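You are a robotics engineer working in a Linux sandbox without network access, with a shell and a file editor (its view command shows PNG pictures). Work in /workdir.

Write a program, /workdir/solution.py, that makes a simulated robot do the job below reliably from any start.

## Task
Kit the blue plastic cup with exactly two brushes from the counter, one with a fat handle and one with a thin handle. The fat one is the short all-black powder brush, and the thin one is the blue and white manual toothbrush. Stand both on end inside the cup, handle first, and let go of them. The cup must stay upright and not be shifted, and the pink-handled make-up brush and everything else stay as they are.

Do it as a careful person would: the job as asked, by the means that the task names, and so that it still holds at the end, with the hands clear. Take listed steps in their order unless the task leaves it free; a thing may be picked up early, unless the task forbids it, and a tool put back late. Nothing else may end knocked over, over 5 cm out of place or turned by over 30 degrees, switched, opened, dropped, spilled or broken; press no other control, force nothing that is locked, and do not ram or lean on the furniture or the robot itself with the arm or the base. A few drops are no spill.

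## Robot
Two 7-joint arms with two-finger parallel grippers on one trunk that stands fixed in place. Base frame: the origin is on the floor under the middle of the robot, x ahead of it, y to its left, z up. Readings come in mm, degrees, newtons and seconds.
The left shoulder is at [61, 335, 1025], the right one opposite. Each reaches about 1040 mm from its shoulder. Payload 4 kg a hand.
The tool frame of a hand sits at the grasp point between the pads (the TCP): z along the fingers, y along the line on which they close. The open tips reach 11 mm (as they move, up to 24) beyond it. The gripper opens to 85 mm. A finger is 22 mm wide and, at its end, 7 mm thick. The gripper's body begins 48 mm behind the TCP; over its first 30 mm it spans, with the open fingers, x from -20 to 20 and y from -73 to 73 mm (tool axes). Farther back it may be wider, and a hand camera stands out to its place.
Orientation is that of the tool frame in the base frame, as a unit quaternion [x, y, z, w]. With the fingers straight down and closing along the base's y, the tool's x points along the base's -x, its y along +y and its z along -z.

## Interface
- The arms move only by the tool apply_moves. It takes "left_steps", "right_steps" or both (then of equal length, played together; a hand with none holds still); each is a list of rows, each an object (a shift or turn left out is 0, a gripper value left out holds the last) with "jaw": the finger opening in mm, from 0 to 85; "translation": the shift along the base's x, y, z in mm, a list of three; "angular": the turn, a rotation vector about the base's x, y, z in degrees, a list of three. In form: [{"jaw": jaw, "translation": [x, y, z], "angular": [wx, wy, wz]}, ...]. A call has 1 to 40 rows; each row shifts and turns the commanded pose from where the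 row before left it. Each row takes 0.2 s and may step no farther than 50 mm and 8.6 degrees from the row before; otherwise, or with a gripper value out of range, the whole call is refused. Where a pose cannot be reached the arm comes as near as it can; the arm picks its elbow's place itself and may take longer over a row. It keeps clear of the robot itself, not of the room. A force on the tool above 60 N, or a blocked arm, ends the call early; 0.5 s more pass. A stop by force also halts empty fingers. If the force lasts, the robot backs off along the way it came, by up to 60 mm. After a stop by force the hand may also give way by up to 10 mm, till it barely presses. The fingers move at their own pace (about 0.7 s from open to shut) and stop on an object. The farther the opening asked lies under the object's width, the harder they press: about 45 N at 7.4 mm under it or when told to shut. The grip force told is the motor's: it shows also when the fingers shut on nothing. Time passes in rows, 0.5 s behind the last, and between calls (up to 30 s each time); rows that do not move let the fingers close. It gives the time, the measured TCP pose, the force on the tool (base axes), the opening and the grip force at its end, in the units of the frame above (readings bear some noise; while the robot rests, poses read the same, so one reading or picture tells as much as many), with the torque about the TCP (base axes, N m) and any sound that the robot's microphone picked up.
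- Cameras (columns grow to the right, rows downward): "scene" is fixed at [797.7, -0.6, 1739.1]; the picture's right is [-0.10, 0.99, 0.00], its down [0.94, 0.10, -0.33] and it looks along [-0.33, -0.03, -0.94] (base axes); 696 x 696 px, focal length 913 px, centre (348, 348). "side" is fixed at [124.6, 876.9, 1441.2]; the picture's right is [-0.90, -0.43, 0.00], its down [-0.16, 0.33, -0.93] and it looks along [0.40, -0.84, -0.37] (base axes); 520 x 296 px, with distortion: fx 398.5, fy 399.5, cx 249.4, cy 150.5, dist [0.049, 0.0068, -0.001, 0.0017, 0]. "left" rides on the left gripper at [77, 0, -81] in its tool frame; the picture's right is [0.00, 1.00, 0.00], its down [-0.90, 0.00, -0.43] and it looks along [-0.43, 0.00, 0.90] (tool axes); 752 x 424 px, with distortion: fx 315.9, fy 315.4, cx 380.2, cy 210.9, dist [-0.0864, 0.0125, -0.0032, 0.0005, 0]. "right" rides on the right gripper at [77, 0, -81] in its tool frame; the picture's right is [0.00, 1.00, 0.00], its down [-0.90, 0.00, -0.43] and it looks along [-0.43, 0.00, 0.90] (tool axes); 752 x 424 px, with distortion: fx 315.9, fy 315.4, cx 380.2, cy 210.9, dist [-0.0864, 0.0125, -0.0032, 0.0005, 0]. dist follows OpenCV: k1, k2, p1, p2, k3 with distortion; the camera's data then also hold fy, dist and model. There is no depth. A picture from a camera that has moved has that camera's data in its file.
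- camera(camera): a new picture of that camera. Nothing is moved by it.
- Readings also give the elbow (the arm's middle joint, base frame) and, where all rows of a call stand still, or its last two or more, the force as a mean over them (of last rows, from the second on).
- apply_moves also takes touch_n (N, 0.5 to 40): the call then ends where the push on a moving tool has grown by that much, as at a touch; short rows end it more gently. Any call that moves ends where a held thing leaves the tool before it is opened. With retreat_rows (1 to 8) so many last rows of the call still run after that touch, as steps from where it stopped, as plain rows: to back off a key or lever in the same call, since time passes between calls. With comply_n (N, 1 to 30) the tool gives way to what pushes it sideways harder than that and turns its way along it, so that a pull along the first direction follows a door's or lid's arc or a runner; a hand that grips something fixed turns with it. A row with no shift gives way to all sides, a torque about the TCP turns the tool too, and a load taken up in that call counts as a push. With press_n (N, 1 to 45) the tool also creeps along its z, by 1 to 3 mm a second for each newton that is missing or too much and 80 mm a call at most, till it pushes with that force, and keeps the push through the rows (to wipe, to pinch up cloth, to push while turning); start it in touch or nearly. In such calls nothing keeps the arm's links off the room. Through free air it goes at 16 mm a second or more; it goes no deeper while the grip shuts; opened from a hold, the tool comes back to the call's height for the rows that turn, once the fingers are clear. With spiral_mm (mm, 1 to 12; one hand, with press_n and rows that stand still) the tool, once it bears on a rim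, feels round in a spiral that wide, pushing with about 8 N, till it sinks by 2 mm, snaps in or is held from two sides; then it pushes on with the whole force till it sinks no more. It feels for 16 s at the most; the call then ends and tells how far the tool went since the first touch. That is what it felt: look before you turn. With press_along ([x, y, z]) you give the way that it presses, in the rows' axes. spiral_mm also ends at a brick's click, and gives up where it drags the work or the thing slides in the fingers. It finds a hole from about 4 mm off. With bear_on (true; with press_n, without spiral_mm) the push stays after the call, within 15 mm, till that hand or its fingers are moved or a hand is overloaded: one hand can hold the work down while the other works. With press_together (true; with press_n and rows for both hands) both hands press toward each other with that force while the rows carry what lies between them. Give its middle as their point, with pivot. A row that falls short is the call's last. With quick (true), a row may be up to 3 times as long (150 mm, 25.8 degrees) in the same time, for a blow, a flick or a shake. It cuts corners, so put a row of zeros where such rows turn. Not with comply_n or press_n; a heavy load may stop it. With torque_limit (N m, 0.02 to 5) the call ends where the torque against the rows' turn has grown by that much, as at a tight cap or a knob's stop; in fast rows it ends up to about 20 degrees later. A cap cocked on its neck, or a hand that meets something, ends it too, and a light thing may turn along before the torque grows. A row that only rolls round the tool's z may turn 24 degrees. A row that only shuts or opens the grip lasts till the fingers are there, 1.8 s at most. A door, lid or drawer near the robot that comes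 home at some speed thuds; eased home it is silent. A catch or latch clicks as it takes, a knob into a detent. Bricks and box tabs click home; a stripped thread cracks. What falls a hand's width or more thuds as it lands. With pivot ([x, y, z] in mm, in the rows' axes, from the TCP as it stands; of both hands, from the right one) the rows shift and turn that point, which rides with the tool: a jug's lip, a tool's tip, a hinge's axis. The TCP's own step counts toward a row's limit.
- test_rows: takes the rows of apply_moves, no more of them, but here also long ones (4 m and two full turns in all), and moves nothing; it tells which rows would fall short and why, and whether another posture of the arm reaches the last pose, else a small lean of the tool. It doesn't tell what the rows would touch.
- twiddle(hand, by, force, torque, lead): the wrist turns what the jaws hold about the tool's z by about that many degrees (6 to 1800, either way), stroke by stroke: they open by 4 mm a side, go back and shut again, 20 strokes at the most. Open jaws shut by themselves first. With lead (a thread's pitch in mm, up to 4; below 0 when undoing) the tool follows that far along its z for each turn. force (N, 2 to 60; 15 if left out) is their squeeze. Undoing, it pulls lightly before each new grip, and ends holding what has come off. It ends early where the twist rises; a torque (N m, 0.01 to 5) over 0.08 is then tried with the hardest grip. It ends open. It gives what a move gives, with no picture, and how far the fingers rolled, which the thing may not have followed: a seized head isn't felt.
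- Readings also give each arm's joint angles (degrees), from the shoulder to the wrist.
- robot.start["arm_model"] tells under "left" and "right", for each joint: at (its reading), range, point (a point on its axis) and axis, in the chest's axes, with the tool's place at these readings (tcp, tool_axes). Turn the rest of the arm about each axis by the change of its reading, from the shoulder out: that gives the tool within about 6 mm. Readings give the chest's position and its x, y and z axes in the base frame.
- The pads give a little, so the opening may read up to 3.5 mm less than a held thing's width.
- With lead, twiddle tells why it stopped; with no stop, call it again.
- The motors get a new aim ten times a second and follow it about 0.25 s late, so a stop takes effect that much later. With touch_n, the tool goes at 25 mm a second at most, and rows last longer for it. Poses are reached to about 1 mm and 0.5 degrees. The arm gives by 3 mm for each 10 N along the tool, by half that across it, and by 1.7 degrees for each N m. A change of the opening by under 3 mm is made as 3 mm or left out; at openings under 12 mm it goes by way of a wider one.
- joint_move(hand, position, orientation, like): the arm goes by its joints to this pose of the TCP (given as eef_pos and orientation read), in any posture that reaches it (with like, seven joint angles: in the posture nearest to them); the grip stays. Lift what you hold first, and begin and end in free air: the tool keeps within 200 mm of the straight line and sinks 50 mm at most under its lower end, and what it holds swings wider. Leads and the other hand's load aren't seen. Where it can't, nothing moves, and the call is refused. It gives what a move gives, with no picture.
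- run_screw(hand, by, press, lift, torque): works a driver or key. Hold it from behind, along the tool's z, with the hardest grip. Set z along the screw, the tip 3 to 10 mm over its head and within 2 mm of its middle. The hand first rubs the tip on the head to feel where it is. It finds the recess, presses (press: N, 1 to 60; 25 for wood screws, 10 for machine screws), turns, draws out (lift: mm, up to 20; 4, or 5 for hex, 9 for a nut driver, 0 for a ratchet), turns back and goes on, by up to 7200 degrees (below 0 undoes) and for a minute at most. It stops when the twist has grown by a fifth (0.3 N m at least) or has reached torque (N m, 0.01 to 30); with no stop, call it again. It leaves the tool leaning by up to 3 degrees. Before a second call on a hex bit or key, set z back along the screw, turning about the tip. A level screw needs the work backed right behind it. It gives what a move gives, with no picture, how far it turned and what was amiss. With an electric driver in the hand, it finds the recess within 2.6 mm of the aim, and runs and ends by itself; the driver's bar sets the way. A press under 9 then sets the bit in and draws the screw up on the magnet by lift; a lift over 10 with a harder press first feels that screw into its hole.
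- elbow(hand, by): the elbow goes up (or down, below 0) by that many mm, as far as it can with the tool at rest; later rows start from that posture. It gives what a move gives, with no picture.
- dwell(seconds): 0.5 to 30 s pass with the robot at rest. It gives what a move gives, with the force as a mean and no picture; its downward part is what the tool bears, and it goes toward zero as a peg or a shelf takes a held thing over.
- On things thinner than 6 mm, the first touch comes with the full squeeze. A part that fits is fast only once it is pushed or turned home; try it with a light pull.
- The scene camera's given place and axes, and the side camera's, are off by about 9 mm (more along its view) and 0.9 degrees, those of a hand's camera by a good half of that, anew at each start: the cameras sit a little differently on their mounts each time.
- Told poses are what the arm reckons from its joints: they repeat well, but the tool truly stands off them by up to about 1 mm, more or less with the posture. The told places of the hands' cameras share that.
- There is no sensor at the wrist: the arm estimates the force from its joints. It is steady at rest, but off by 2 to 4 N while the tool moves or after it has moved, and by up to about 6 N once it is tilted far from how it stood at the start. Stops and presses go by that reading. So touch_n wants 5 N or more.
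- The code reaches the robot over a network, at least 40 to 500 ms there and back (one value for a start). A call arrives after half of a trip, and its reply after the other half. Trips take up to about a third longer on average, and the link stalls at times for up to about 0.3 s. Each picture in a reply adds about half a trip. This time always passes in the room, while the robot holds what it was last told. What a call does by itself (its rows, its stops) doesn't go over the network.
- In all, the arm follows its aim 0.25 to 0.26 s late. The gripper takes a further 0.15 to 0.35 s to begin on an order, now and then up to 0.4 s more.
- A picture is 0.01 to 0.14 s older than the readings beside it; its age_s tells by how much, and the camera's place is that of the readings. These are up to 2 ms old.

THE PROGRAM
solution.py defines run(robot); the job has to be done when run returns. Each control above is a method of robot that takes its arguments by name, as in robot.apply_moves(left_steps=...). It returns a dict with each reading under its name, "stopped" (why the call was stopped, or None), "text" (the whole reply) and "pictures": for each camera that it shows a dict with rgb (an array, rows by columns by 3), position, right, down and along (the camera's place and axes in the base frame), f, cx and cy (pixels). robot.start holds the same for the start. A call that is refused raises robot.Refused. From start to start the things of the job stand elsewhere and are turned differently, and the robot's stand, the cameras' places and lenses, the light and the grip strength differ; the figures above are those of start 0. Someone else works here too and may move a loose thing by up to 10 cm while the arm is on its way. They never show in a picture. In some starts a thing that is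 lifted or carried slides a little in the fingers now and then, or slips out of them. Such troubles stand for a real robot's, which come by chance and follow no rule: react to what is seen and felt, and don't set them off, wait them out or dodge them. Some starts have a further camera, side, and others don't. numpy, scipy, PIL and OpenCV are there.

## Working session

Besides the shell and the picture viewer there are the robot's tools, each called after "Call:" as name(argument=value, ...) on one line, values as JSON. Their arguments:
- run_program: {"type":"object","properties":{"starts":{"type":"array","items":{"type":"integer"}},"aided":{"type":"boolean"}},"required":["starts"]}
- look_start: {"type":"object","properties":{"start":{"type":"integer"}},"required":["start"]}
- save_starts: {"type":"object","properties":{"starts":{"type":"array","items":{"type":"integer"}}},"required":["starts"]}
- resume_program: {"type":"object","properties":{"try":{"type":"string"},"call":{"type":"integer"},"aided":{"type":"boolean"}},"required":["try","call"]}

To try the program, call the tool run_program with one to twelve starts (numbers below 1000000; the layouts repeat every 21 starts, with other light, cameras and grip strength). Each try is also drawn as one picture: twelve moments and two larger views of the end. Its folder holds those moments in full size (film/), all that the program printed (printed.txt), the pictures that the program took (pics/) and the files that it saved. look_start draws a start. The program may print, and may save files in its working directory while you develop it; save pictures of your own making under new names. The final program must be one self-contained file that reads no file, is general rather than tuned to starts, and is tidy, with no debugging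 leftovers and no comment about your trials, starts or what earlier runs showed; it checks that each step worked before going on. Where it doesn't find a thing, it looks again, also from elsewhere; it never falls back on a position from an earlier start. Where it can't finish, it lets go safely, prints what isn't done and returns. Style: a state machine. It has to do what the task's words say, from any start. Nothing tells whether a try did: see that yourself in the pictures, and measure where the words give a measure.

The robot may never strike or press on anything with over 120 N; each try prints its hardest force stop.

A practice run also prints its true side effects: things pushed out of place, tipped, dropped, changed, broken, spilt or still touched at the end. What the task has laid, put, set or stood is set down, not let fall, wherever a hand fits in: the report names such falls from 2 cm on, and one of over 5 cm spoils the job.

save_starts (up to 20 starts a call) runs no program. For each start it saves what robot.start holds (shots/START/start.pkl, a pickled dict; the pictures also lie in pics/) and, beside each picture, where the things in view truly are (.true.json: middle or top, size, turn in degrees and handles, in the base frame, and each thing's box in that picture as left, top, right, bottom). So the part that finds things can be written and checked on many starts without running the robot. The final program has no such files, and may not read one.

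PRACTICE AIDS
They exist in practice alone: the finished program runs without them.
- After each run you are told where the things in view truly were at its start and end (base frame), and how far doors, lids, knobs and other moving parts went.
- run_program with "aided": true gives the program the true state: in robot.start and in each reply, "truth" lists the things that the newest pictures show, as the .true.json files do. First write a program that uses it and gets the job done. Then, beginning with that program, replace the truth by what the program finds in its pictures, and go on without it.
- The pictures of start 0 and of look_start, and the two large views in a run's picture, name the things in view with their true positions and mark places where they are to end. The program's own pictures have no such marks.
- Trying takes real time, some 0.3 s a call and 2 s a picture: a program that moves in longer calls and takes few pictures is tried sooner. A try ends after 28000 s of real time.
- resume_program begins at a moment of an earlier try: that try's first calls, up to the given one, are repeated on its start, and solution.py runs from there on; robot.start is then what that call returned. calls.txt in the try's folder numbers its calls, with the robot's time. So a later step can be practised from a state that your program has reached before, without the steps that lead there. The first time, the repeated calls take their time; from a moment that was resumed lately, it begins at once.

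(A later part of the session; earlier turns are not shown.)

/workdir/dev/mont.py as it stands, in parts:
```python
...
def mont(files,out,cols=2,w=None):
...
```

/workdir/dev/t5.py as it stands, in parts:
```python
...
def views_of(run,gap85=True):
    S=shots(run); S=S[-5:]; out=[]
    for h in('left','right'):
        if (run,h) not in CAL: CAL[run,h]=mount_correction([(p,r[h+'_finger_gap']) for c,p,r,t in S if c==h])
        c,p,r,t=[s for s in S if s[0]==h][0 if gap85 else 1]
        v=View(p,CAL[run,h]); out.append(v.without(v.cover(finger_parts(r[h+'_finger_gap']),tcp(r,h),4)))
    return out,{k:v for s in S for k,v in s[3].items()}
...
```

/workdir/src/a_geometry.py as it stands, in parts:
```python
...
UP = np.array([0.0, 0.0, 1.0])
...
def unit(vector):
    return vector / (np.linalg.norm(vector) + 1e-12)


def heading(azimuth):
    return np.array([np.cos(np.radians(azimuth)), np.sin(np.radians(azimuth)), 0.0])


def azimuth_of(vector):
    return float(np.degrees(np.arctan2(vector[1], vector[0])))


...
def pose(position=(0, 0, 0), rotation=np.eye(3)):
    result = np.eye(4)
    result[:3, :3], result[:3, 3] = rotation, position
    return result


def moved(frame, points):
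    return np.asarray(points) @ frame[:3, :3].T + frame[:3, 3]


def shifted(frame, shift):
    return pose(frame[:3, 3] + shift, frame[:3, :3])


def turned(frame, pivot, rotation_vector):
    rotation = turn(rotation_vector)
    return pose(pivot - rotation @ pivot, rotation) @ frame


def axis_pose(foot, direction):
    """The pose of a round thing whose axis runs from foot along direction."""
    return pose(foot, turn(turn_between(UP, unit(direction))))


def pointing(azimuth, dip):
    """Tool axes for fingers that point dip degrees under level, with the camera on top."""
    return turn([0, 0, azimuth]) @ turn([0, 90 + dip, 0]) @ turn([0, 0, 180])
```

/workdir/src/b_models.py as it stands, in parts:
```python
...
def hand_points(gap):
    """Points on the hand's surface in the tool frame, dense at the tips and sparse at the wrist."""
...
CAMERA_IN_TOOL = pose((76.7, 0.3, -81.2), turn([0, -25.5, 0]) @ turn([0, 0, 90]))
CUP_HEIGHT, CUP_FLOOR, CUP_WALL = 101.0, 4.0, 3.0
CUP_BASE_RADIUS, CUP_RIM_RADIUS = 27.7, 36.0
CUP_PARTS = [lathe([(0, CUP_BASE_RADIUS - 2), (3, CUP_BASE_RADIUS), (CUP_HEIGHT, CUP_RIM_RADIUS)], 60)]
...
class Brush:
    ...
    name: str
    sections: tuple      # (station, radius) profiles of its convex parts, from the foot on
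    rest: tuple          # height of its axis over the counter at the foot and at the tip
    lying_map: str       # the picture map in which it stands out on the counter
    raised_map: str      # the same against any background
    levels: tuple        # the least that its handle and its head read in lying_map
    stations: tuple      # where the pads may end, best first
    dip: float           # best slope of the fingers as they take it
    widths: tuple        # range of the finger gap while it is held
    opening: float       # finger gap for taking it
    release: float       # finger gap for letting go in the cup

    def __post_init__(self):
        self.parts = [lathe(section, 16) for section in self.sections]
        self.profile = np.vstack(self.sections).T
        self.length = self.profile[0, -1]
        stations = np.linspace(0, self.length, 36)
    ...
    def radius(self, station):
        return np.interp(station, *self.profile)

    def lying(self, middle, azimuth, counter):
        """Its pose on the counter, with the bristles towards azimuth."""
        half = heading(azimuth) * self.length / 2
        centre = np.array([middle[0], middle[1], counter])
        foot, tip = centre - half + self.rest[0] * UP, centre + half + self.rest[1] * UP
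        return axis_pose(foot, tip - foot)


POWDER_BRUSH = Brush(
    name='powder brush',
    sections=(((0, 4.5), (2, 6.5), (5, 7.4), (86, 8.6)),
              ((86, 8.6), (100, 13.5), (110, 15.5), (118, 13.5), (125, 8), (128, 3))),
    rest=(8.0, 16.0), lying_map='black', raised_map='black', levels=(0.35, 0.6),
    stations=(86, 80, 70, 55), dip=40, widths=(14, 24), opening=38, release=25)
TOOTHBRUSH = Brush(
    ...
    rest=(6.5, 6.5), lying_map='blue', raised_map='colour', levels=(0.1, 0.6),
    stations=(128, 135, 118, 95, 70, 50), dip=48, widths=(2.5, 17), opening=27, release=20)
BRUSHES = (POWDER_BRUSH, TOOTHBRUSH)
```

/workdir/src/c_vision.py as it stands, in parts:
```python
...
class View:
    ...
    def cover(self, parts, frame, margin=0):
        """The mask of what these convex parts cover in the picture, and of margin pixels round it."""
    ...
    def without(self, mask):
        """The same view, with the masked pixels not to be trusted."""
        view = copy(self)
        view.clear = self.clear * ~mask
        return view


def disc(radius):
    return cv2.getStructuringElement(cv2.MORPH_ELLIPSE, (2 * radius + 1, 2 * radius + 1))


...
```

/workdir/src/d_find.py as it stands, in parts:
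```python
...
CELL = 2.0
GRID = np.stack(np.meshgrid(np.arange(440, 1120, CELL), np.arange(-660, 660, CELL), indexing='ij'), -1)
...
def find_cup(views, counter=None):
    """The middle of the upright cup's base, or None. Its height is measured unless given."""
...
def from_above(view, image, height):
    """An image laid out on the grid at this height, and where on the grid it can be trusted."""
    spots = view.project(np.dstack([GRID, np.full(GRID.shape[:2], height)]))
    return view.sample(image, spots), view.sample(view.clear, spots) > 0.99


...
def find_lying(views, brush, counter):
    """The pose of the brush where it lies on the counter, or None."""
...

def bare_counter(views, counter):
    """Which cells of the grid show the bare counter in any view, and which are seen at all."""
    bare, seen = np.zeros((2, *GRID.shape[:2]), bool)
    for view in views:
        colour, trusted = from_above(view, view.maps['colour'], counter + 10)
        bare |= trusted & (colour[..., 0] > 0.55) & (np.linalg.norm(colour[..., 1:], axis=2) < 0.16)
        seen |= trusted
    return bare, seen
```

View /workdir/view/m.png

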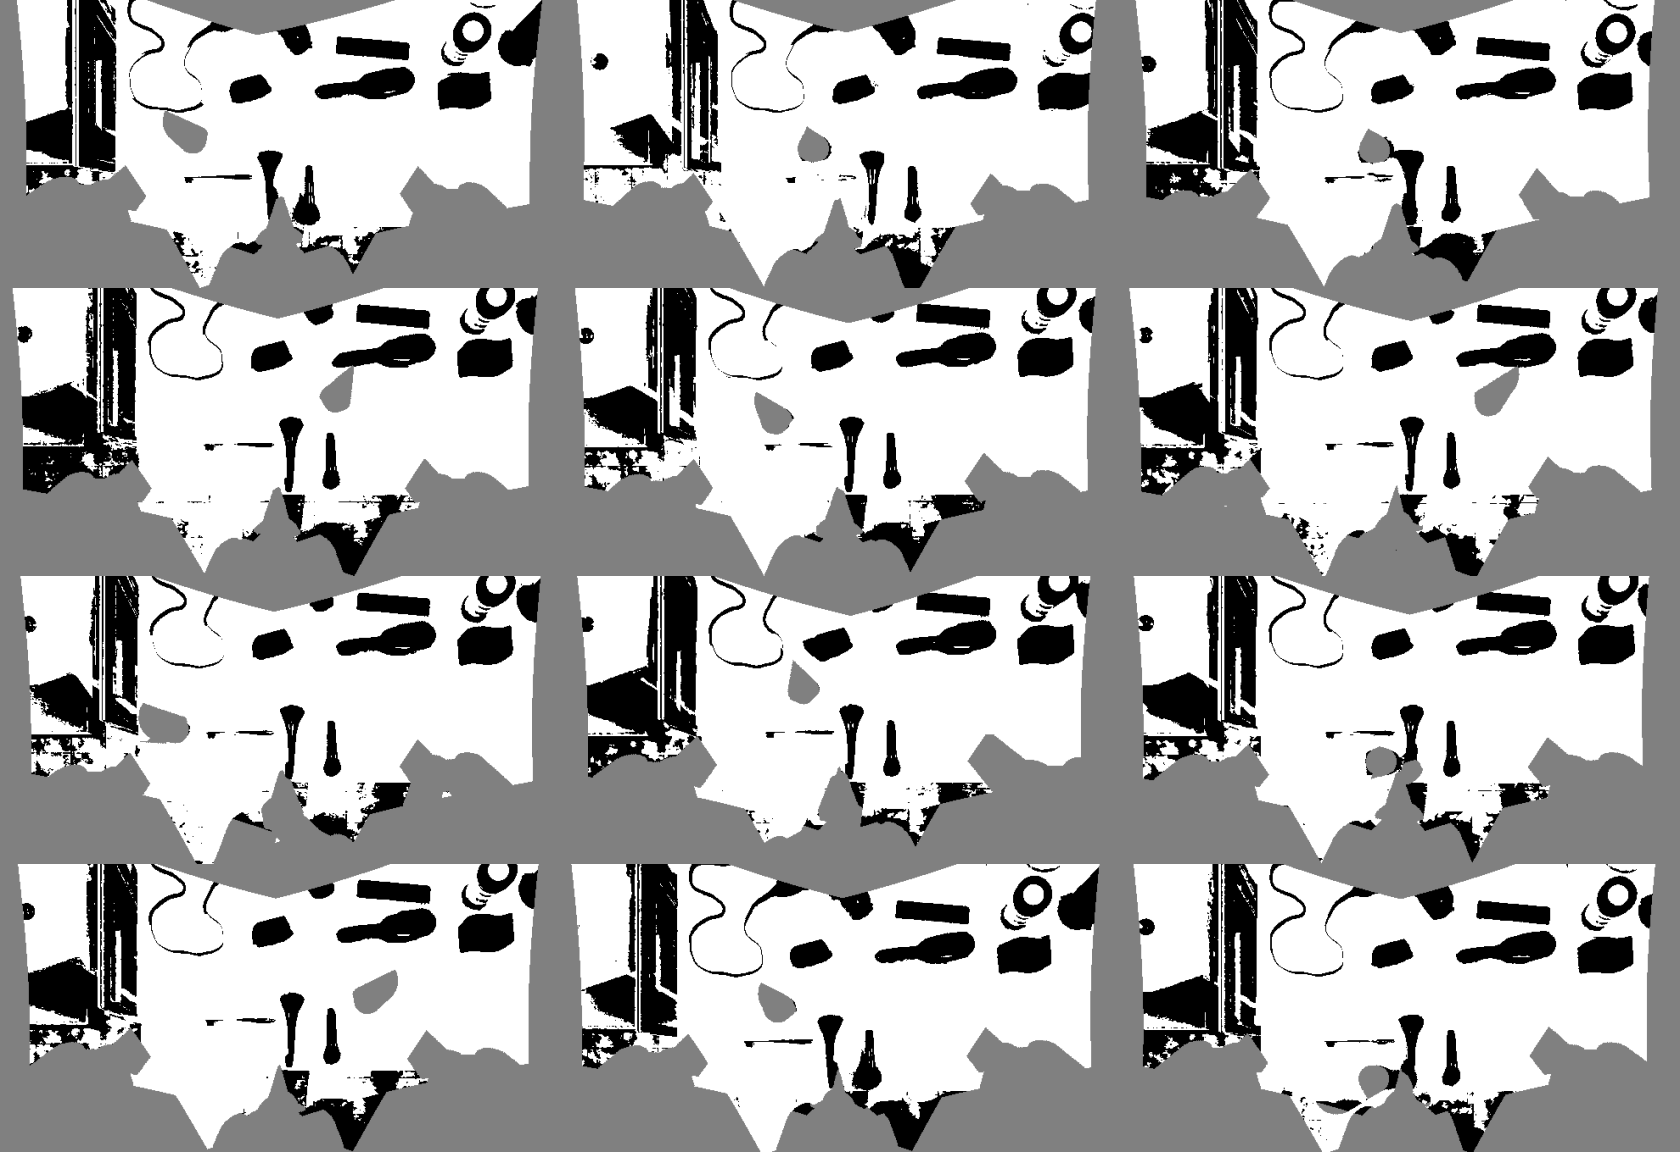

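```bash
cd /workdir; cat > dev/t7.py <<'E'
__name__='x'; exec(open('/workdir/dev/t5.py').read())
ims=[]
for run in sorted(glob.glob('runs/008*')):
    V,T=views_of(run); cup=find_cup(V); V=[v.without(v.cover(CUP_PARTS,pose(cup),4)) for v in V]
    L=[from_above(v,v.maps['colour'],cup[2]) for v in V]
    m=np.max([cv2.GaussianBlur(c[...,0],(0,0),1.5)*t for c,t in L],0)
    q=np.digitize(m,[.01,.55,.65,.72,.8,.9])
    pal=np.array([[90,90,90],[0,0,0],[255,0,0],[0,160,0],[0,0,255],[0,255,255],[255,255,255]],np.uint8)
    ims.append(pal[q][::-1,::-1].copy())
mont(ims,'view/m.png',3,560)
E
python3 dev/t7.py
```

```text
(no output)
```

View /workdir/view/m.png

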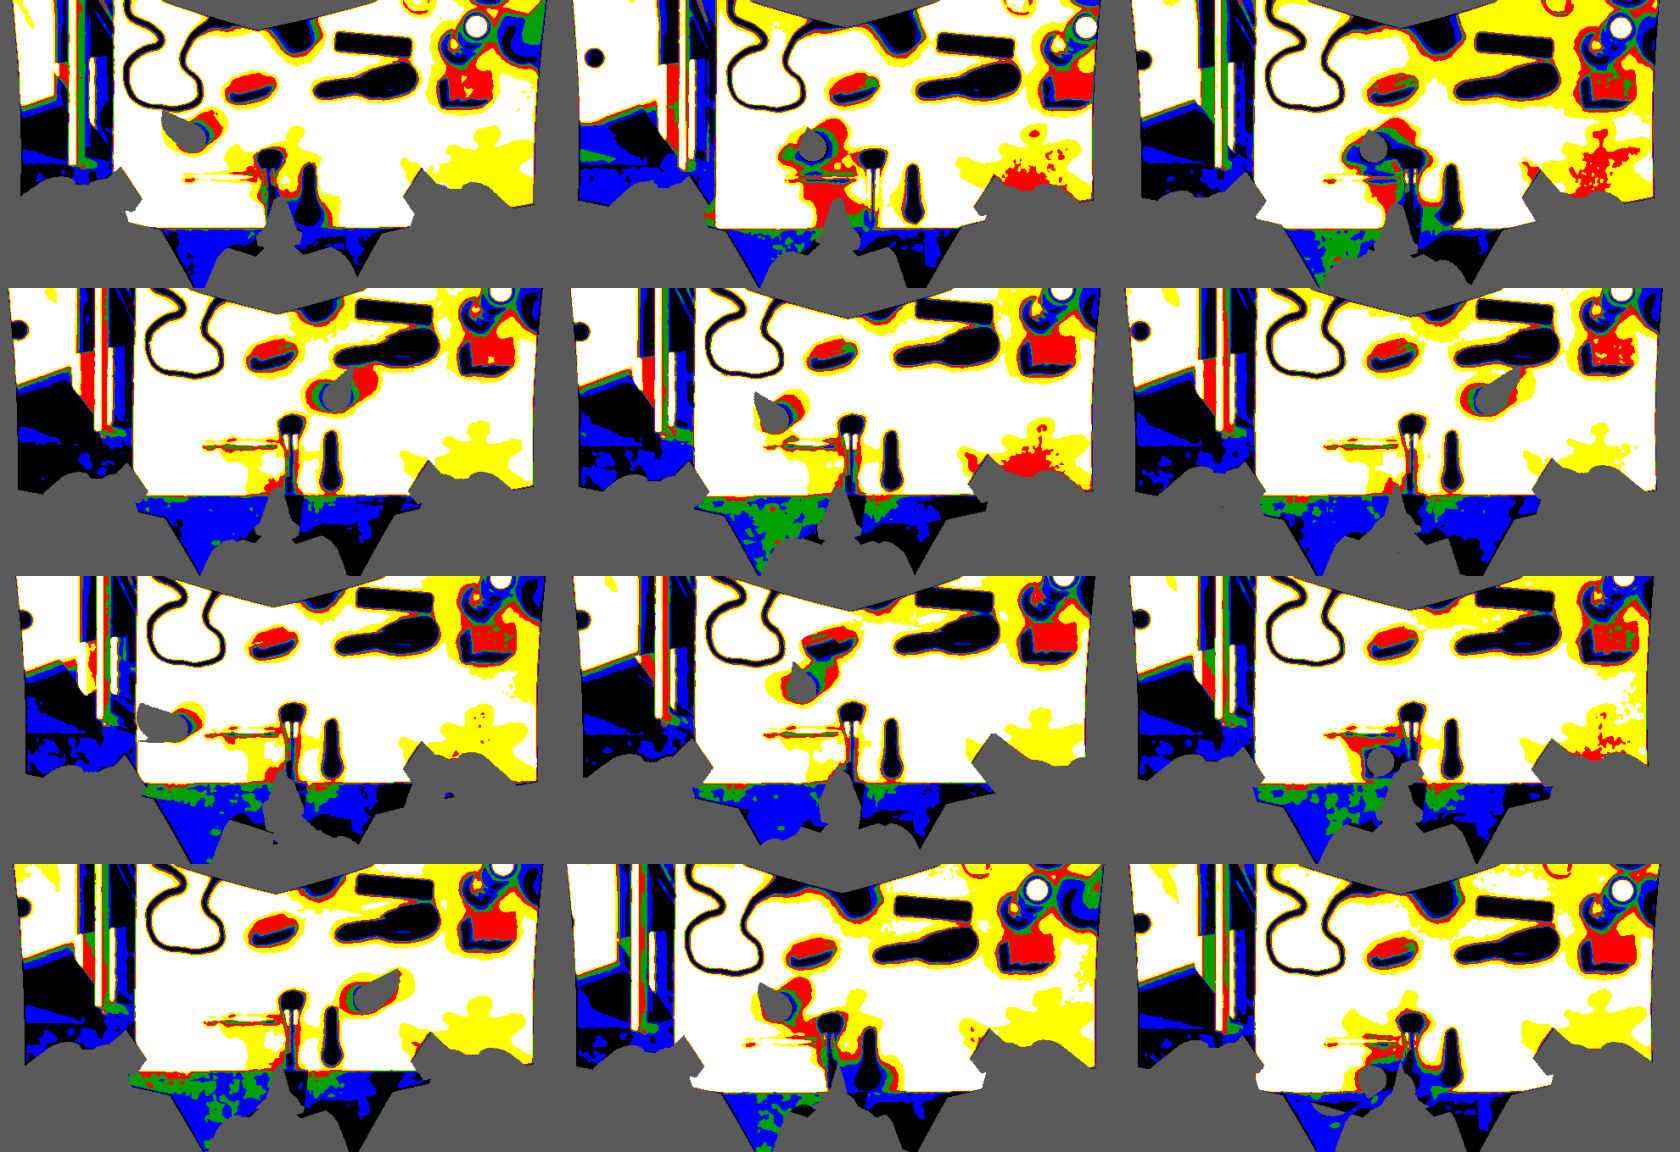

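```bash
cd /workdir; python3 - <<'E'
s=open('src/d_find.py').read()
a=s.index('def bare_counter')
s=s[:a].rstrip()+'\n'
open('src/d_find.py','w').write(s)
s=open('src/a_geometry.py').read()
s=s.replace("    return vector / (np.linalg.norm(vector) + 1e-12)","    return vector / (np.linalg.norm(vector, axis=-1, keepdims=True) + 1e-12)")
s=s.replace('''    result = np.eye(4)
    result[:3, :3], result[:3, 3] = rotation, position
    return result
''','''    result = np.zeros((*np.shape(position)[:-1], 4, 4))
    result[..., :3, :3], result[..., :3, 3], result[..., 3, 3] = rotation, position, 1
    return result
''')
s=s.replace('''def shifted(frame, shift):
    return pose(frame[:3, 3] + shift, frame[:3, :3])
''','''def spread(frames, points):
    """The same points, carried by each of several poses."""
    frames = np.asarray(frames, np.float32)
    return points @ frames[..., :3, :3].swapaxes(-1, -2) + frames[..., None, :3, 3]


def shifted(frame, shift):
    return pose(frame[..., :3, 3] + shift, frame[..., :3, :3])


def distance(a, b):
    return float(np.linalg.norm(a - b))
''')
open('src/a_geometry.py','w').write(s)
E
cat > src/e_scene.py <<'E'


# ---------------------------------------------------------------- the scene

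CLUTTER_HEIGHT = 45.0


def grid_distances(mask):
    return cv2.distanceTransform(np.uint8(~mask), cv2.DIST_L2, 5) * CELL


def on_grid(image, points):
    cells = np.rint((points[..., :2] - GRID[0, 0]) / CELL).astype(int)
    return image[np.clip(cells[..., 0], 0, image.shape[0] - 1), np.clip(cells[..., 1], 0, image.shape[1] - 1)]


def rod_room(points, brush, frame):
    """Distances from points to the surface of a brush."""
    offsets = points - frame[:3, 3]
    station = np.clip(offsets @ frame[:3, 2], 0, brush.length)
    return np.linalg.norm(offsets - station[..., None] * frame[:3, 2], axis=-1) - brush.radius(station)


class Scene:
    """The counter and what is on it, as last seen."""

    def __init__(self):
        self.counter = None       # height of its top
        self.cup = None           # middle of the cup's base
        self.standing = {}        # poses of the brushes that stand in the cup
        self.top = np.zeros(GRID.shape[:2], bool)
        self.taken = np.zeros(GRID.shape[:2], bool)
        self.to_edge = self.to_clutter = None

    def move_cup(self, cup):
        self.standing = {brush: shifted(frame, cup - self.cup) for brush, frame in self.standing.items()}
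        self.cup = cup

    def map_top(self, views):
        """Take the counter's extent from the largest bright patch in the views."""
        layers = [from_above(view, view.maps['dark'], self.counter) for view in views]
        bright = np.any([trusted & (dark < 0.18) for dark, trusted in layers], 0)
        patches = cv2.morphologyEx(np.uint8(bright), cv2.MORPH_OPEN, disc(5))
        _, labels, stats, _ = cv2.connectedComponentsWithStats(patches)
        hull = cv2.convexHull(cv2.findNonZero(np.uint8(labels == 1 + stats[1:, 4].argmax())))
        self.top = cv2.fillConvexPoly(np.zeros_like(patches), hull, 1) > 0
        self.to_edge = grid_distances(~self.top)

    def map_clutter(self, views, brush, lying):
        """Mark what lies on the counter besides this brush, wherever the views show it."""
        bare, seen = np.zeros((2, *self.top.shape), bool)
        for view in views:
            colour, trusted = from_above(view, view.maps['colour'], self.counter + 10)
            bare |= trusted & (colour[..., 0] > 0.4) & (np.linalg.norm(colour[..., 1:], axis=2) < 0.2)
            seen |= trusted
        cells = np.dstack([GRID, np.full(self.top.shape, self.counter + 10)])
        taken = np.where(seen, ~bare, self.taken) & self.top & (rod_room(cells, brush, lying) > 12)
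        self.taken = cv2.morphologyEx(np.uint8(taken), cv2.MORPH_OPEN, np.ones((2, 2))) > 0
        self.to_clutter = grid_distances(self.taken)

    def summit(self):
        """The height of the cup's rim, or of what stands out of it."""
        tips = [moved(frame, UP * brush.length)[2] + 3 for brush, frame in self.standing.items()]
        return max([self.counter + CUP_HEIGHT, *tips])

    def cup_room(self, points):
        """Distances from points to the cup's wall and to the brushes that stand in it."""
        offsets = points - self.cup.astype(np.float32)
        height = np.clip(offsets[..., 2], 0, CUP_HEIGHT - CUP_WALL / 2)
        wall = CUP_BASE_RADIUS - CUP_WALL / 2 + (CUP_RIM_RADIUS - CUP_BASE_RADIUS) * height / CUP_HEIGHT
        room = np.hypot(np.hypot(offsets[..., 0], offsets[..., 1]) - wall, offsets[..., 2] - height) - CUP_WALL / 2
        for brush, frame in self.standing.items():
            room = np.minimum(room, rod_room(points, brush, frame))
        return room

    def room(self, points):
        """Distances from points to everything on the counter."""
        over = np.maximum(points[..., 2] - self.counter - CLUTTER_HEIGHT, 0)
        return np.minimum(np.hypot(on_grid(self.to_clutter, points), over), self.cup_room(points))
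E
cat > src/f_plan.py <<'E'


# ---------------------------------------------------------------- planning

SIDES = {'left': 1, 'right': -1}
WRIST_SETBACK, ARM_REACH, WRIST_BEND = 310.0, 718.0, 112.0
SKIM = 1.3            # how near the finger tips come to the counter
LEAST_ROOM = 4.0      # the least distance between the hand and things on the counter

Grasp = namedtuple('Grasp', 'hand backward station dip skew')
Grip = namedtuple('Grip', 'tool held opening')
Insertion = namedtuple('Insertion', 'cost azimuth values above final')


def other(hand):
    return 'right' if hand == 'left' else 'left'


def arm_vector(hand, tool):
    """From the shoulder to the wrist."""
    return tool[..., :3, 3] - WRIST_SETBACK * tool[..., :3, 2] - (61, 335 * SIDES[hand], 1025)


def in_reach(hand, tool):
    arm = arm_vector(hand, tool)
    return np.linalg.norm(arm) <= ARM_REACH and unit(arm) @ tool[:3, 2] > np.cos(np.radians(WRIST_BEND))


def drawn_in(hand, tool):
    """The pose, drawn level towards the shoulder as far as the arm's length demands."""
    arm = arm_vector(hand, tool)
    excess = np.hypot(*arm[:2]) - np.sqrt(max((ARM_REACH + 4) ** 2 - arm[2] ** 2, 0))
    return shifted(tool, -max(excess, 0) * unit(arm * (1, 1, 0)))


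def holding(held, foot, direction, towards):
    """Tool poses that put a held brush at foot and along direction, the fingers leaning towards."""
    def axes(main, second):
        side = unit(np.cross(main, second))
        return np.stack([main, side, np.cross(main, side)], -1)

    rotation = axes(direction, towards) @ axes(held[:3, 2], UP).T
    return pose(foot - rotation @ held[:3, 3], rotation)


def grip_of(grasp, brush, lying, counter):
    """The tool's pose for a grasp, and the brush's pose in it once the jaws have turned it into line."""
    along = unit(lying[:3, 2] * (1, 1, 0))
    rotation = pointing(azimuth_of(along if grasp.backward else -along), grasp.dip)
    pad = hand_points(0)
    pad = (pad[pad[:, 2] > -14] * (1, 0, 1)) @ rotation.T
    height = counter + SKIM - pad[:, 2].min()
    end = moved(lying, UP * grasp.station)
    contact = pad[pad[:, 2] + height <= end[2]] @ along
    tool = pose((end - along * contact.max()) * (1, 1, 0) + UP * height, rotation)
    opening = brush.opening + np.ptp(contact) * np.tan(np.radians(abs(grasp.skew)))
    skewed = turned(tool, end - along * np.ptp(contact) / 2, UP * grasp.skew)
    return Grip(skewed, np.linalg.inv(tool) @ lying, round(opening))


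def hand_room(scene, hand, tool, opening):
    """How near the hand comes to anything on its way down to this pose."""
    way = [drawn_in(hand, shifted(tool, UP * lift)) for lift in (0, 25, 50, 85, 130)]
    return scene.room(spread(way, hand_points(opening))).min()


def grip_room(scene, hand, grip, brush, lying):
    """As hand_room, but 0 out of reach or where the jaws would swing the brush into something."""
    if not in_reach(hand, grip.tool):
        return 0
    swing = np.linspace(lying, grip.tool @ grip.held, 4)
    rooms = (scene.room(spread(swing, brush.spine)) - brush.radii).min(1)
    if rooms.min() < min(rooms[0], 5) - 1:
        return 0
    return hand_room(scene, hand, grip.tool, grip.opening)


def rank_grasps(scene, brush, lying):
    """(cost, grasp, grip) of each grasp that has room, the best first."""
    ranked = []
    dips = (brush.dip, 35, 56, 64, 76, 90)
    skews = (0, -10, 10, -20, 20, -32, 32)
    for grasp in map(Grasp._make, product(SIDES, (False, True), brush.stations, dips, skews)):
        grip = grip_of(grasp, brush, lying, scene.counter)
        room = grip_room(scene, grasp.hand, grip, brush, lying)
        if room >= LEAST_ROOM:
            cost = (0.12 * abs(grasp.station - brush.stations[0]) + 0.1 * abs(grasp.dip - brush.dip)
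                    + 0.15 * abs(grasp.skew) + 0.6 * max(12 - room, 0)
                    + 0.004 * abs(grip.tool[1, 3] - 335 * SIDES[grasp.hand]))
            ranked.append((cost, grasp, grip))
    return sorted(ranked, key=lambda entry: entry[0])


def insertions(scene, hand, brush, held, azimuth, values):
    """Costs and tool poses of ways to lower a held brush along its own axis into the cup.

    A row of values is: the foot's place ahead of and beside the cup's middle, the brush's
    slope ahead and sideways, and the foot's last height over the cup's floor.
    """
    level = np.array([heading(azimuth), heading(azimuth + 90)])
    foot = scene.cup + values[:, :2] @ level + (CUP_FLOOR + values[:, 4:]) * UP
    direction = unit(UP + np.tan(np.radians(values[:, 2:4])) @ level)
    final = holding(held, foot, direction, level[0])
    above = shifted(final, direction * (scene.summit() + 18 - foot[:, 2:]) / direction[:, 2:])
    path = foot[:, None] + direction[:, None] * brush.spine[:, 2:]
    room = (scene.cup_room(path) - np.maximum.accumulate(brush.radii)).min(1)
    points = hand_points(brush.release)
    points = points[points[:, 2] > -75]
    for shift in (0, 25 * direction, -25 * final[:, :3, 2]):
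        room = np.minimum(room, scene.cup_room(spread(shifted(final, shift), points)).min(1))
    stretch = np.linalg.norm([arm_vector(hand, final), arm_vector(hand, above)], axis=2).max(0) - ARM_REACH
    cost = (np.maximum(8 - room, 0) + 3 * np.maximum(3 - room, 0) + np.maximum(stretch + 4, 0)
            + 0.3 * values[:, 4] + 0.1 * np.abs(values[:, 2] - brush.lean) + 0.02 * np.abs(values[:, 3]))
    return cost, above, final


def insertion_at(scene, hand, brush, held, azimuth, values):
    cost, above, final = insertions(scene, hand, brush, held, azimuth, values[None])
    return Insertion(cost[0], azimuth, values, above[0], final[0])


def best_insertion(scene, hand, brush, held, azimuth):
    """The cheapest insertion with the fingers pointing towards azimuth, by a narrowing search."""
    random = np.random.default_rng(0)
    low, high = np.array([-16, -16, -20, -16, 2]), np.array([16, 16, 20, 16, 14])
    values = random.uniform(low, high, (400, 5))
    for scatter in (0.15, 0.1, 0.06, 0.035, 0.02, 0):
        best = values[np.argsort(insertions(scene, hand, brush, held, azimuth, values)[0])[:8]]
        tries = np.repeat(best, 10, 0) + scatter * (high - low) * random.normal(size=(80, 5))
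        values = np.vstack([best, np.clip(tries, low, high)])
    return insertion_at(scene, hand, brush, held, azimuth, values[0])


def rank_insertions(scene, hand, brush, held, swings=(-18, 18, -35, 35, 0, -55)):
    """Usable insertions from several sides, the best first."""
    outward = azimuth_of(scene.cup - (61, 335 * SIDES[hand], 0))
    found = [(best_insertion(scene, hand, brush, held, outward + SIDES[hand] * swing), 0.15 * k)
             for k, swing in enumerate(swings)]
    return [way for way, _ in sorted(found, key=lambda entry: entry[0].cost + entry[1]) if way.cost < WORST_INSERTION]


WORST_INSERTION = 12.0


def direct_grasps(scene, brush, grasps):
    """Those of the ranked grasps that lead straight into the cup, the best first."""
    costs, found = {}, []
    for cost, grasp, grip in grasps:
        if found and cost > min(entry[0] for entry in found):
            break
        if not grasp.backward:
            kind = grasp._replace(skew=0)
            if kind not in costs:
                ways = rank_insertions(scene, grasp.hand, brush, grip.held, (-18, 18))
                costs[kind] = ways[0].cost if ways else None
            if costs[kind] is not None:
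                found.append((cost + costs[kind], grasp, grip))
    return sorted(found, key=lambda entry: entry[0])


def free_places(scene, brush, near):
    """Poses in which the brush would lie on bare counter, the nearest to the pose near first."""
    middle = moved(near, UP * brush.length / 2)[:2]
    spots = GRID[::12, ::12][scene.to_edge[::12, ::12] > 40]
    places = np.array([brush.lying(spot, azimuth, scene.counter) for spot in spots if distance(spot, middle) < 350
                       for azimuth in range(0, 360, 30)])
    spines = spread(places, brush.spine)
    free = (scene.room(spines).min(1) > 35) & (on_grid(scene.to_edge, spines).min(1) > 30)
    return places[free][np.argsort(np.linalg.norm(spines - moved(near, brush.spine), axis=2).mean(1)[free])]


def handy_places(scene, brush, near):
    """Those free places from which a plain grasp leads straight into the cup."""
    plain = [Grasp(hand, False, brush.stations[0], brush.dip, 0) for hand in SIDES]
    plain = [grasp for grasp in plain if rank_insertions(
        scene, grasp.hand, brush, grip_of(grasp, brush, near, scene.counter).held, (-18, 18))]
    for place in free_places(scene, brush, near):
        grips = [(grasp.hand, grip_of(grasp, brush, place, scene.counter)) for grasp in plain]
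        if any(in_reach(hand, shifted(grip.tool, (20, 0, 0))) and grip_room(scene, hand, grip, brush, place) > 12
               for hand, grip in grips):
            yield place


def layings(scene, hand, brush, held, places):
    """Tool poses, in reach and with room, that lay the held brush in one of these places."""
    for place in places:
        tool = holding(held, place[:3, 3], place[:3, 2], -UP)
        sunk = scene.counter + SKIM - moved(tool, hand_points(0))[:, 2].min()
        tool = shifted(tool, UP * max(sunk, 0))
        if in_reach(hand, tool) and hand_room(scene, hand, tool, brush.opening) > 10:
            yield tool


def camera_at(position, azimuth, dip):
    rotation = pointing(azimuth, dip)
    return pose(position - rotation @ CAMERA_IN_TOOL[:3, 3], rotation)


def side_views(scene, hand, azimuth):
    """Poses from which this hand sees the cup from beside the other one, which points to azimuth."""
    for back, swing in product((230, 280, 340), (75, 62, 90, 105, 50)):
        look = azimuth - SIDES[hand] * swing
        tool = camera_at(scene.cup - back * heading(look) + 340 * UP, look, 18)
        if in_reach(hand, tool):
            yield tool


def top_view(scene, hand):
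    """The pose from which this hand looks down into the cup."""
    outward = azimuth_of(scene.cup - (61, 335 * SIDES[hand], 0))
    return drawn_in(hand, camera_at(scene.cup - 15 * heading(outward) + 335 * UP, outward, 45))
E
python3 - <<'E'
s=open('/workdir/src/b_models.py').read()
s=s.replace("    widths: tuple ","    lean: float          # best lean away from the hand as it is let go in the cup\n    widths: tuple ")
s=s.replace("dip=40, widths","dip=40, lean=12, widths").replace("dip=48, widths","dip=48, lean=4, widths")
open('/workdir/src/b_models.py','w').write(s)
E
cat > dev/t8.py <<'E'
__name__='x'; exec(open('/workdir/dev/t5.py').read())
for run in sorted(glob.glob('runs/008*')):
    V,T=views_of(run); sc=Scene(); sc.cup=find_cup(V); sc.counter=sc.cup[2]
    V=[v.without(v.cover(CUP_PARTS,pose(sc.cup),4)) for v in V]; sc.map_top(V)
    for b in BRUSHES:
        t0=time.time(); ly=find_lying(V,b,sc.counter); sc.map_clutter(V,b,ly)
        G=rank_grasps(sc,b,ly); t1=time.time(); D=direct_grasps(sc,b,G)
        s=f'{run[9:]} {b.name[:5]} n={len(G)} {t1-t0:.1f}s {time.time()-t1:.1f}s '
        if D:
            c,g,gr=D[0]; W=rank_insertions(sc,g.hand,b,gr.held); w=W[0]
            s+=f'{c:.1f} {tuple(g)} room {grip_room(sc,g.hand,gr,b,ly):.0f} | {w.cost:.1f} az {w.azimuth:.0f} {w.values.round(0)} n={len(W)} obs {len(list(side_views(sc,other(g.hand),w.azimuth)))}'
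            if b is POWDER_BRUSH:
                foot=(w.final@gr.held)[:3,3]*(1,1,0)+UP*(sc.counter+4); sc.standing[b]=axis_pose(foot,sc.cup+UP*101+21*heading(w.azimuth)-foot)
        else: s+=f'none; best {G[0][:2] if G else None}'
        print(s)
E
python3 dev/t8.py
```

```text
start1 powde n=319 2.5s 5.1s 8.8 ('left', False, 86, 40, 0) room 35 | 7.2 az 8 [-9. -3. 11.  2.  7.] n=5 obs 9
start1 tooth n=252 2.8s 4.2s 7.8 ('left', False, 128, 48, 20) room 15 | 4.2 az -28 [-12.   9.   3.   7.   4.] n=6 obs 15
start11 powde n=270 1.5s 5.0s 10.2 ('left', False, 86, 40, 0) room 31 | 8.2 az -39 [-7.  1.  9. -0. 10.] n=3 obs 15
start11 tooth n=106 1.4s 2.5s 7.4 ('left', False, 135, 48, 0) room 10 | 4.6 az -39 [ -1. -16.   4.  -3.   2.] n=6 obs 15
start14 powde n=304 1.1s 5.2s 10.0 ('left', False, 86, 40, 0) room 31 | 8.2 az -39 [-7.  1.  9. -0. 10.] n=3 obs 15
start14 tooth n=129 1.4s 5.6s 5.3 ('left', False, 128, 48, 0) room 37 | 4.6 az -39 [ -1. -16.   4.  -3.   2.] n=6 obs 15
start16 powde n=263 1.0s 4.8s 13.3 ('right', False, 86, 35, 0) room 31 | 11.9 az 32 [10.  1. -3. -0. 12.] n=1 obs 15
start16 tooth n=166 1.1s 1.7s 2.3 ('left', False, 128, 48, 0) room 83 | 1.5 az -12 [ -7. -12.  -4.   8.   2.] n=5 obs 9
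start18 powde n=263 1.1s 4.7s 12.8 ('left', False, 86, 40, 0) room 33 | 11.0 az -32 [ 1. -2.  5.  1. 10.] n=3 obs 15
start18 tooth n=18 1.1s 0.7s none; best (np.float64(7.969795701903583), Grasp(hand='right', backward=True, station=95, dip=56, skew=-10))
start19 powde n=262 1.0s 4.7s 12.2 ('right', False, 86, 56, 0) room 35 | 9.7 az -9 [-12.  -2.  13.   1.  14.] n=1 obs 6
start19 tooth n=163 1.2s 6.7s 7.0 ('left', False, 128, 56, 0) room 95 | 4.8 az -35 [-7. 14. -3.  1.  2.] n=5 obs 12
start2 powde n=262 1.1s 4.6s 8.5 ('left', False, 86, 40, 0) room 33 | 6.7 az -25 [-14.  -1.  14.   0.   5.] n=6 obs 15
start2 tooth n=106 1.1s 5.3s 12.4 ('left', False, 118, 76, 10) room 18 | 5.8 az -42 [-9. 14.  3.  3.  6.] n=6 obs 15
start20 powde n=262 1.1s 4.7s none; best (np.float64(0.8567939764219283), Grasp(hand='right', backward=False, station=86, dip=40, skew=0))
start20 tooth n=160 1.0s 0.1s 1.4 ('left', False, 128, 48, 0) room 44 | 0.6 az -35 [-9. -5.  4.  0.  2.] n=6 obs 15
start3 powde n=263 1.1s 4.5s 9.2 ('left', False, 86, 35, 0) room 38 | 6.8 az -43 [-16.  -1.  15.   1.   7.] n=6 obs 15
start3 tooth n=78 1.2s 6.0s 6.3 ('left', False, 128, 48, 0) room 51 | 4.6 az -80 [-9. 12. -1.  4.  2.] n=6 obs 14
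start5 powde n=256 1.0s 4.7s 9.2 ('right', False, 86, 40, 0) room 32 | 8.4 az 28 [-10.  -3.  11.   2.  13.] n=4 obs 15
start5 tooth n=164 1.2s 4.5s 5.0 ('left', False, 128, 48, 0) room 93 | 4.2 az -18 [-9. 11. -2.  4.  2.] n=5 obs 11
start7 powde n=314 1.1s 4.8s 8.8 ('left', False, 86, 40, 0) room 27 | 7.1 az -33 [-8.  1. 10. -0.  8.] n=5 obs 15
start7 tooth n=178 1.4s 4.8s 5.2 ('left', False, 128, 48, 0) room 22 | 4.6 az -33 [ -2. -16.   4.  -3.   2.] n=6 obs 15
start8 powde n=306 1.1s 5.0s 8.5 ('right', False, 86, 40, 0) room 31 | 7.7 az 54 [-12.   0.  12.  -0.  10.] n=6 obs 15
start8 tooth n=173 1.4s 6.6s 6.1 ('left', False, 128, 48, 0) room 51 | 5.3 az -44 [16.  3.  4. -1.  5.] n=6 obs 15
```

```bash
cd /workdir; python3 - <<'E'
s=open('src/f_plan.py').read()
a=s.index('def insertions('); b=s.index('def direct_grasps')
s=s[:a]+'''def insertions(scene, hand, brush, held, azimuth, values):
    """Costs and tool poses, from the top down, of ways to lower a held brush into the cup.

    A row of values is: the foot's last place ahead of and beside the cup's middle, its last
    height over the floor, the brush's last lean ahead and sideways, and how much farther
    back it leans at the top, which shortens the reach.
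    """
    level = np.array([heading(azimuth), heading(azimuth + 90)])
    foot = scene.cup + values[:, :2] @ level + (CUP_FLOOR + values[:, 2:3]) * UP
    shares = np.linspace(1, 0, 6)[:, None, None]
    axes = unit(UP + np.tan(np.radians(values[:, 3:5] - shares * values[:, 5:] * (1, 0))) @ level)
    feet = foot + shares * axes[-1] * (scene.summit() + 18 - foot[:, 2:]) / axes[-1, :, 2:]
    tools = holding(held, feet, axes, level[0])

    spines = feet[:, :, None] + axes[:, :, None] * brush.spine[:, 2:]
    room = (scene.cup_room(spines) - np.maximum.accumulate(brush.radii)).min((0, 2))
    points = hand_points(brush.release)
    fingers, body = points[points[:, 2] > -62], spread(tools[-1], points[points[:, 2] <= -62][::3])
    for tool in (tools[-1], tools[-2], shifted(tools[-1], -20 * tools[-1, :, :3, 2])):
        room = np.minimum(room, scene.cup_room(spread(tool, fingers)).min(1))
    room = np.minimum(room, np.minimum(scene.room(body), body[..., 2] - scene.counter).min(1) - 4)
    stretch = np.linalg.norm(arm_vector(hand, tools), axis=2).max(0) - ARM_REACH
    cost = (np.maximum(6.5 - room, 0) + 4 * np.maximum(2.5 - room, 0) + np.maximum(stretch + 4, 0)
            + np.abs(values - (0, 0, 2, brush.lean, 0, 0)) @ (0, 0, 0.3, 0.1, 0.02, 0.04))
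    return cost, tools


def insertion_at(scene, hand, brush, held, azimuth, values):
    cost, tools = insertions(scene, hand, brush, held, azimuth, values[None])
    return Insertion(cost[0], azimuth, values, list(tools[:, 0]))


def best_insertion(scene, hand, brush, held, azimuth):
    """The cheapest insertion with the fingers pointing towards azimuth, by a narrowing search."""
    random = np.random.default_rng(0)
    low, high = np.array([-17, -17, 2, -20, -16, 0]), np.array([17, 17, 14, 20, 16, 30])
    values = random.uniform(low, high, (400, 6))
    for scatter in (0.2, 0.14, 0.1, 0.07, 0.05, 0.035, 0.02, 0):
        best = values[np.argsort(insertions(scene, hand, brush, held, azimuth, values)[0])[:6]]
        tries = np.repeat(best, 12, 0) + scatter * (high - low) * random.normal(size=(72, 6))
        values = np.vstack([best, np.clip(tries, low, high)])
    return insertion_at(scene, hand, brush, held, azimuth, values[0])


def rank_insertions(scene, hand, brush, held, swings=(-18, 18, -35, 35, 0, -55)):
    """Usable insertions from several sides, the best first."""
    outward = azimuth_of(scene.cup - (61, 335 * SIDES[hand], 0))
    found = [(best_insertion(scene, hand, brush, held, outward + SIDES[hand] * swing), 0.15 * k)
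             for k, swing in enumerate(swings)]
    return [way for way, _ in sorted(found, key=lambda entry: entry[0].cost + entry[1]) if way.cost < WORST_INSERTION]


'''+s[b:]
s=s.replace("'cost azimuth values above final'","'cost azimuth values tools'")
s=s.replace("LEAST_ROOM = 4.0 ","WORST_INSERTION = 10.0\nLEAST_ROOM = 4.0 ")
open('src/f_plan.py','w').write(s)
s=open('src/b_models.py').read()
s=s.replace("(86, 80, 70, 55)","(87, 80, 70, 55)").replace("release=25","release=24")
open('src/b_models.py','w').write(s)
s=open('dev/t8.py').read()
s=s.replace("w.final@","w.tools[-1]@")
open('dev/t8.py','w').write(s)
E
python3 dev/t8.py
```

```text
start1 powde n=319 2.5s 4.9s 6.3 ('left', False, 87, 40, 0) room 35 | 4.7 az -28 [-12.   2.   7.  13.  -1.  17.] n=6 obs 15
start1 tooth n=252 2.7s 3.0s 5.5 ('left', False, 128, 35, 10) room 12 | 2.0 az -28 [  1. -15.   2.   3.  -4.   2.] n=6 obs 15
start11 powde n=270 1.4s 5.3s 6.9 ('right', False, 87, 40, 0) room 31 | 6.3 az 11 [-7. -1. 10.  9.  0. 20.] n=5 obs 12
start11 tooth n=106 1.3s 1.9s 5.6 ('left', False, 135, 48, 0) room 10 | 2.7 az -39 [-14.   9.   2.   2.   6.   1.] n=6 obs 15
start14 powde n=304 1.2s 5.3s 7.0 ('right', False, 87, 40, 0) room 31 | 6.2 az 47 [-8. -2. 11. 10.  2. 16.] n=5 obs 15
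start14 tooth n=129 1.4s 3.8s 3.2 ('left', False, 128, 48, 0) room 37 | 2.5 az -39 [-17.  -2.   2.   2.  -2.   1.] n=6 obs 15
start16 powde n=263 1.0s 5.2s 7.6 ('right', False, 87, 40, 0) room 32 | 6.7 az 32 [-1. -1. 10.  5.  0. 11.] n=5 obs 15
start16 tooth n=166 1.1s 3.8s 3.2 ('left', False, 128, 48, 0) room 83 | 1.9 az -30 [-16.  -5.   2.   3.   0.   8.] n=5 obs 12
start18 powde n=263 1.0s 5.1s 7.2 ('left', False, 87, 40, 0) room 33 | 5.4 az -32 [-10.  -1.   6.  12.   1.  18.] n=6 obs 15
start18 tooth n=18 1.0s 0.7s none; best (np.float64(7.969795701903583), Grasp(hand='right', backward=True, station=95, dip=56, skew=-10))
start19 powde n=262 1.0s 5.0s 6.7 ('right', False, 87, 40, 0) room 32 | 5.9 az 27 [-8. -1.  9. 10.  1. 15.] n=5 obs 14
start19 tooth n=163 1.2s 4.5s 4.6 ('left', False, 128, 56, 0) room 95 | 3.0 az -53 [-16.   4.   2.  -1.  -5.   2.] n=5 obs 15
start2 powde n=262 1.0s 5.0s 7.1 ('left', False, 87, 40, 0) room 34 | 4.4 az 28 [-13.   1.   6.  14.  -1.  14.] n=6 obs 4
start2 tooth n=106 1.1s 3.8s 9.6 ('left', False, 128, 76, 20) room 12 | 2.4 az 28 [  0. -15.   3.   3.  -4.   3.] n=6 obs 4
start20 powde n=262 1.0s 5.7s 8.6 ('left', False, 87, 40, 0) room 32 | 6.7 az -35 [-1.  2. 10.  6. -1. 11.] n=5 obs 15
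start20 tooth n=160 1.1s 1.9s 2.3 ('left', False, 128, 48, 0) room 44 | 1.5 az 1 [-16.   2.   2.   4.   4.   4.] n=6 obs 9
start3 powde n=263 1.1s 4.7s 6.3 ('right', False, 87, 40, 0) room 38 | 5.5 az 49 [-10.  -1.   8.  12.   0.  17.] n=6 obs 15
start3 tooth n=77 1.1s 4.3s 4.0 ('left', False, 128, 48, 0) room 51 | 3.2 az -43 [-17.   1.   2.  -1.  -5.   3.] n=6 obs 15
start5 powde n=256 0.9s 4.1s 6.3 ('right', False, 87, 40, 0) room 32 | 5.4 az 28 [-10.  -1.   6.  12.   1.  18.] n=6 obs 15
start5 tooth n=164 1.1s 4.5s 4.0 ('left', False, 128, 48, 0) room 93 | 3.2 az -54 [-15.   5.   2.  -4.  -2.   1.] n=5 obs 15
start7 powde n=314 1.0s 4.6s 6.3 ('left', False, 87, 40, 0) room 28 | 4.6 az -33 [-12.  -0.   6.  12.  -0.  15.] n=6 obs 15
start7 tooth n=178 1.3s 4.1s 3.8 ('left', False, 135, 48, 0) room 26 | 2.4 az 3 [10. 12.  2.  4.  2.  1.] n=6 obs 9
start8 powde n=306 1.1s 5.1s 6.3 ('right', False, 87, 40, 0) room 32 | 5.4 az 54 [-10.  -1.   6.  12.   1.  18.] n=6 obs 15
start8 tooth n=173 1.4s 5.1s 3.8 ('left', False, 128, 48, 0) room 51 | 3.0 az -44 [-17.  -4.   2.   1.  -3.   3.] n=6 obs 15
```

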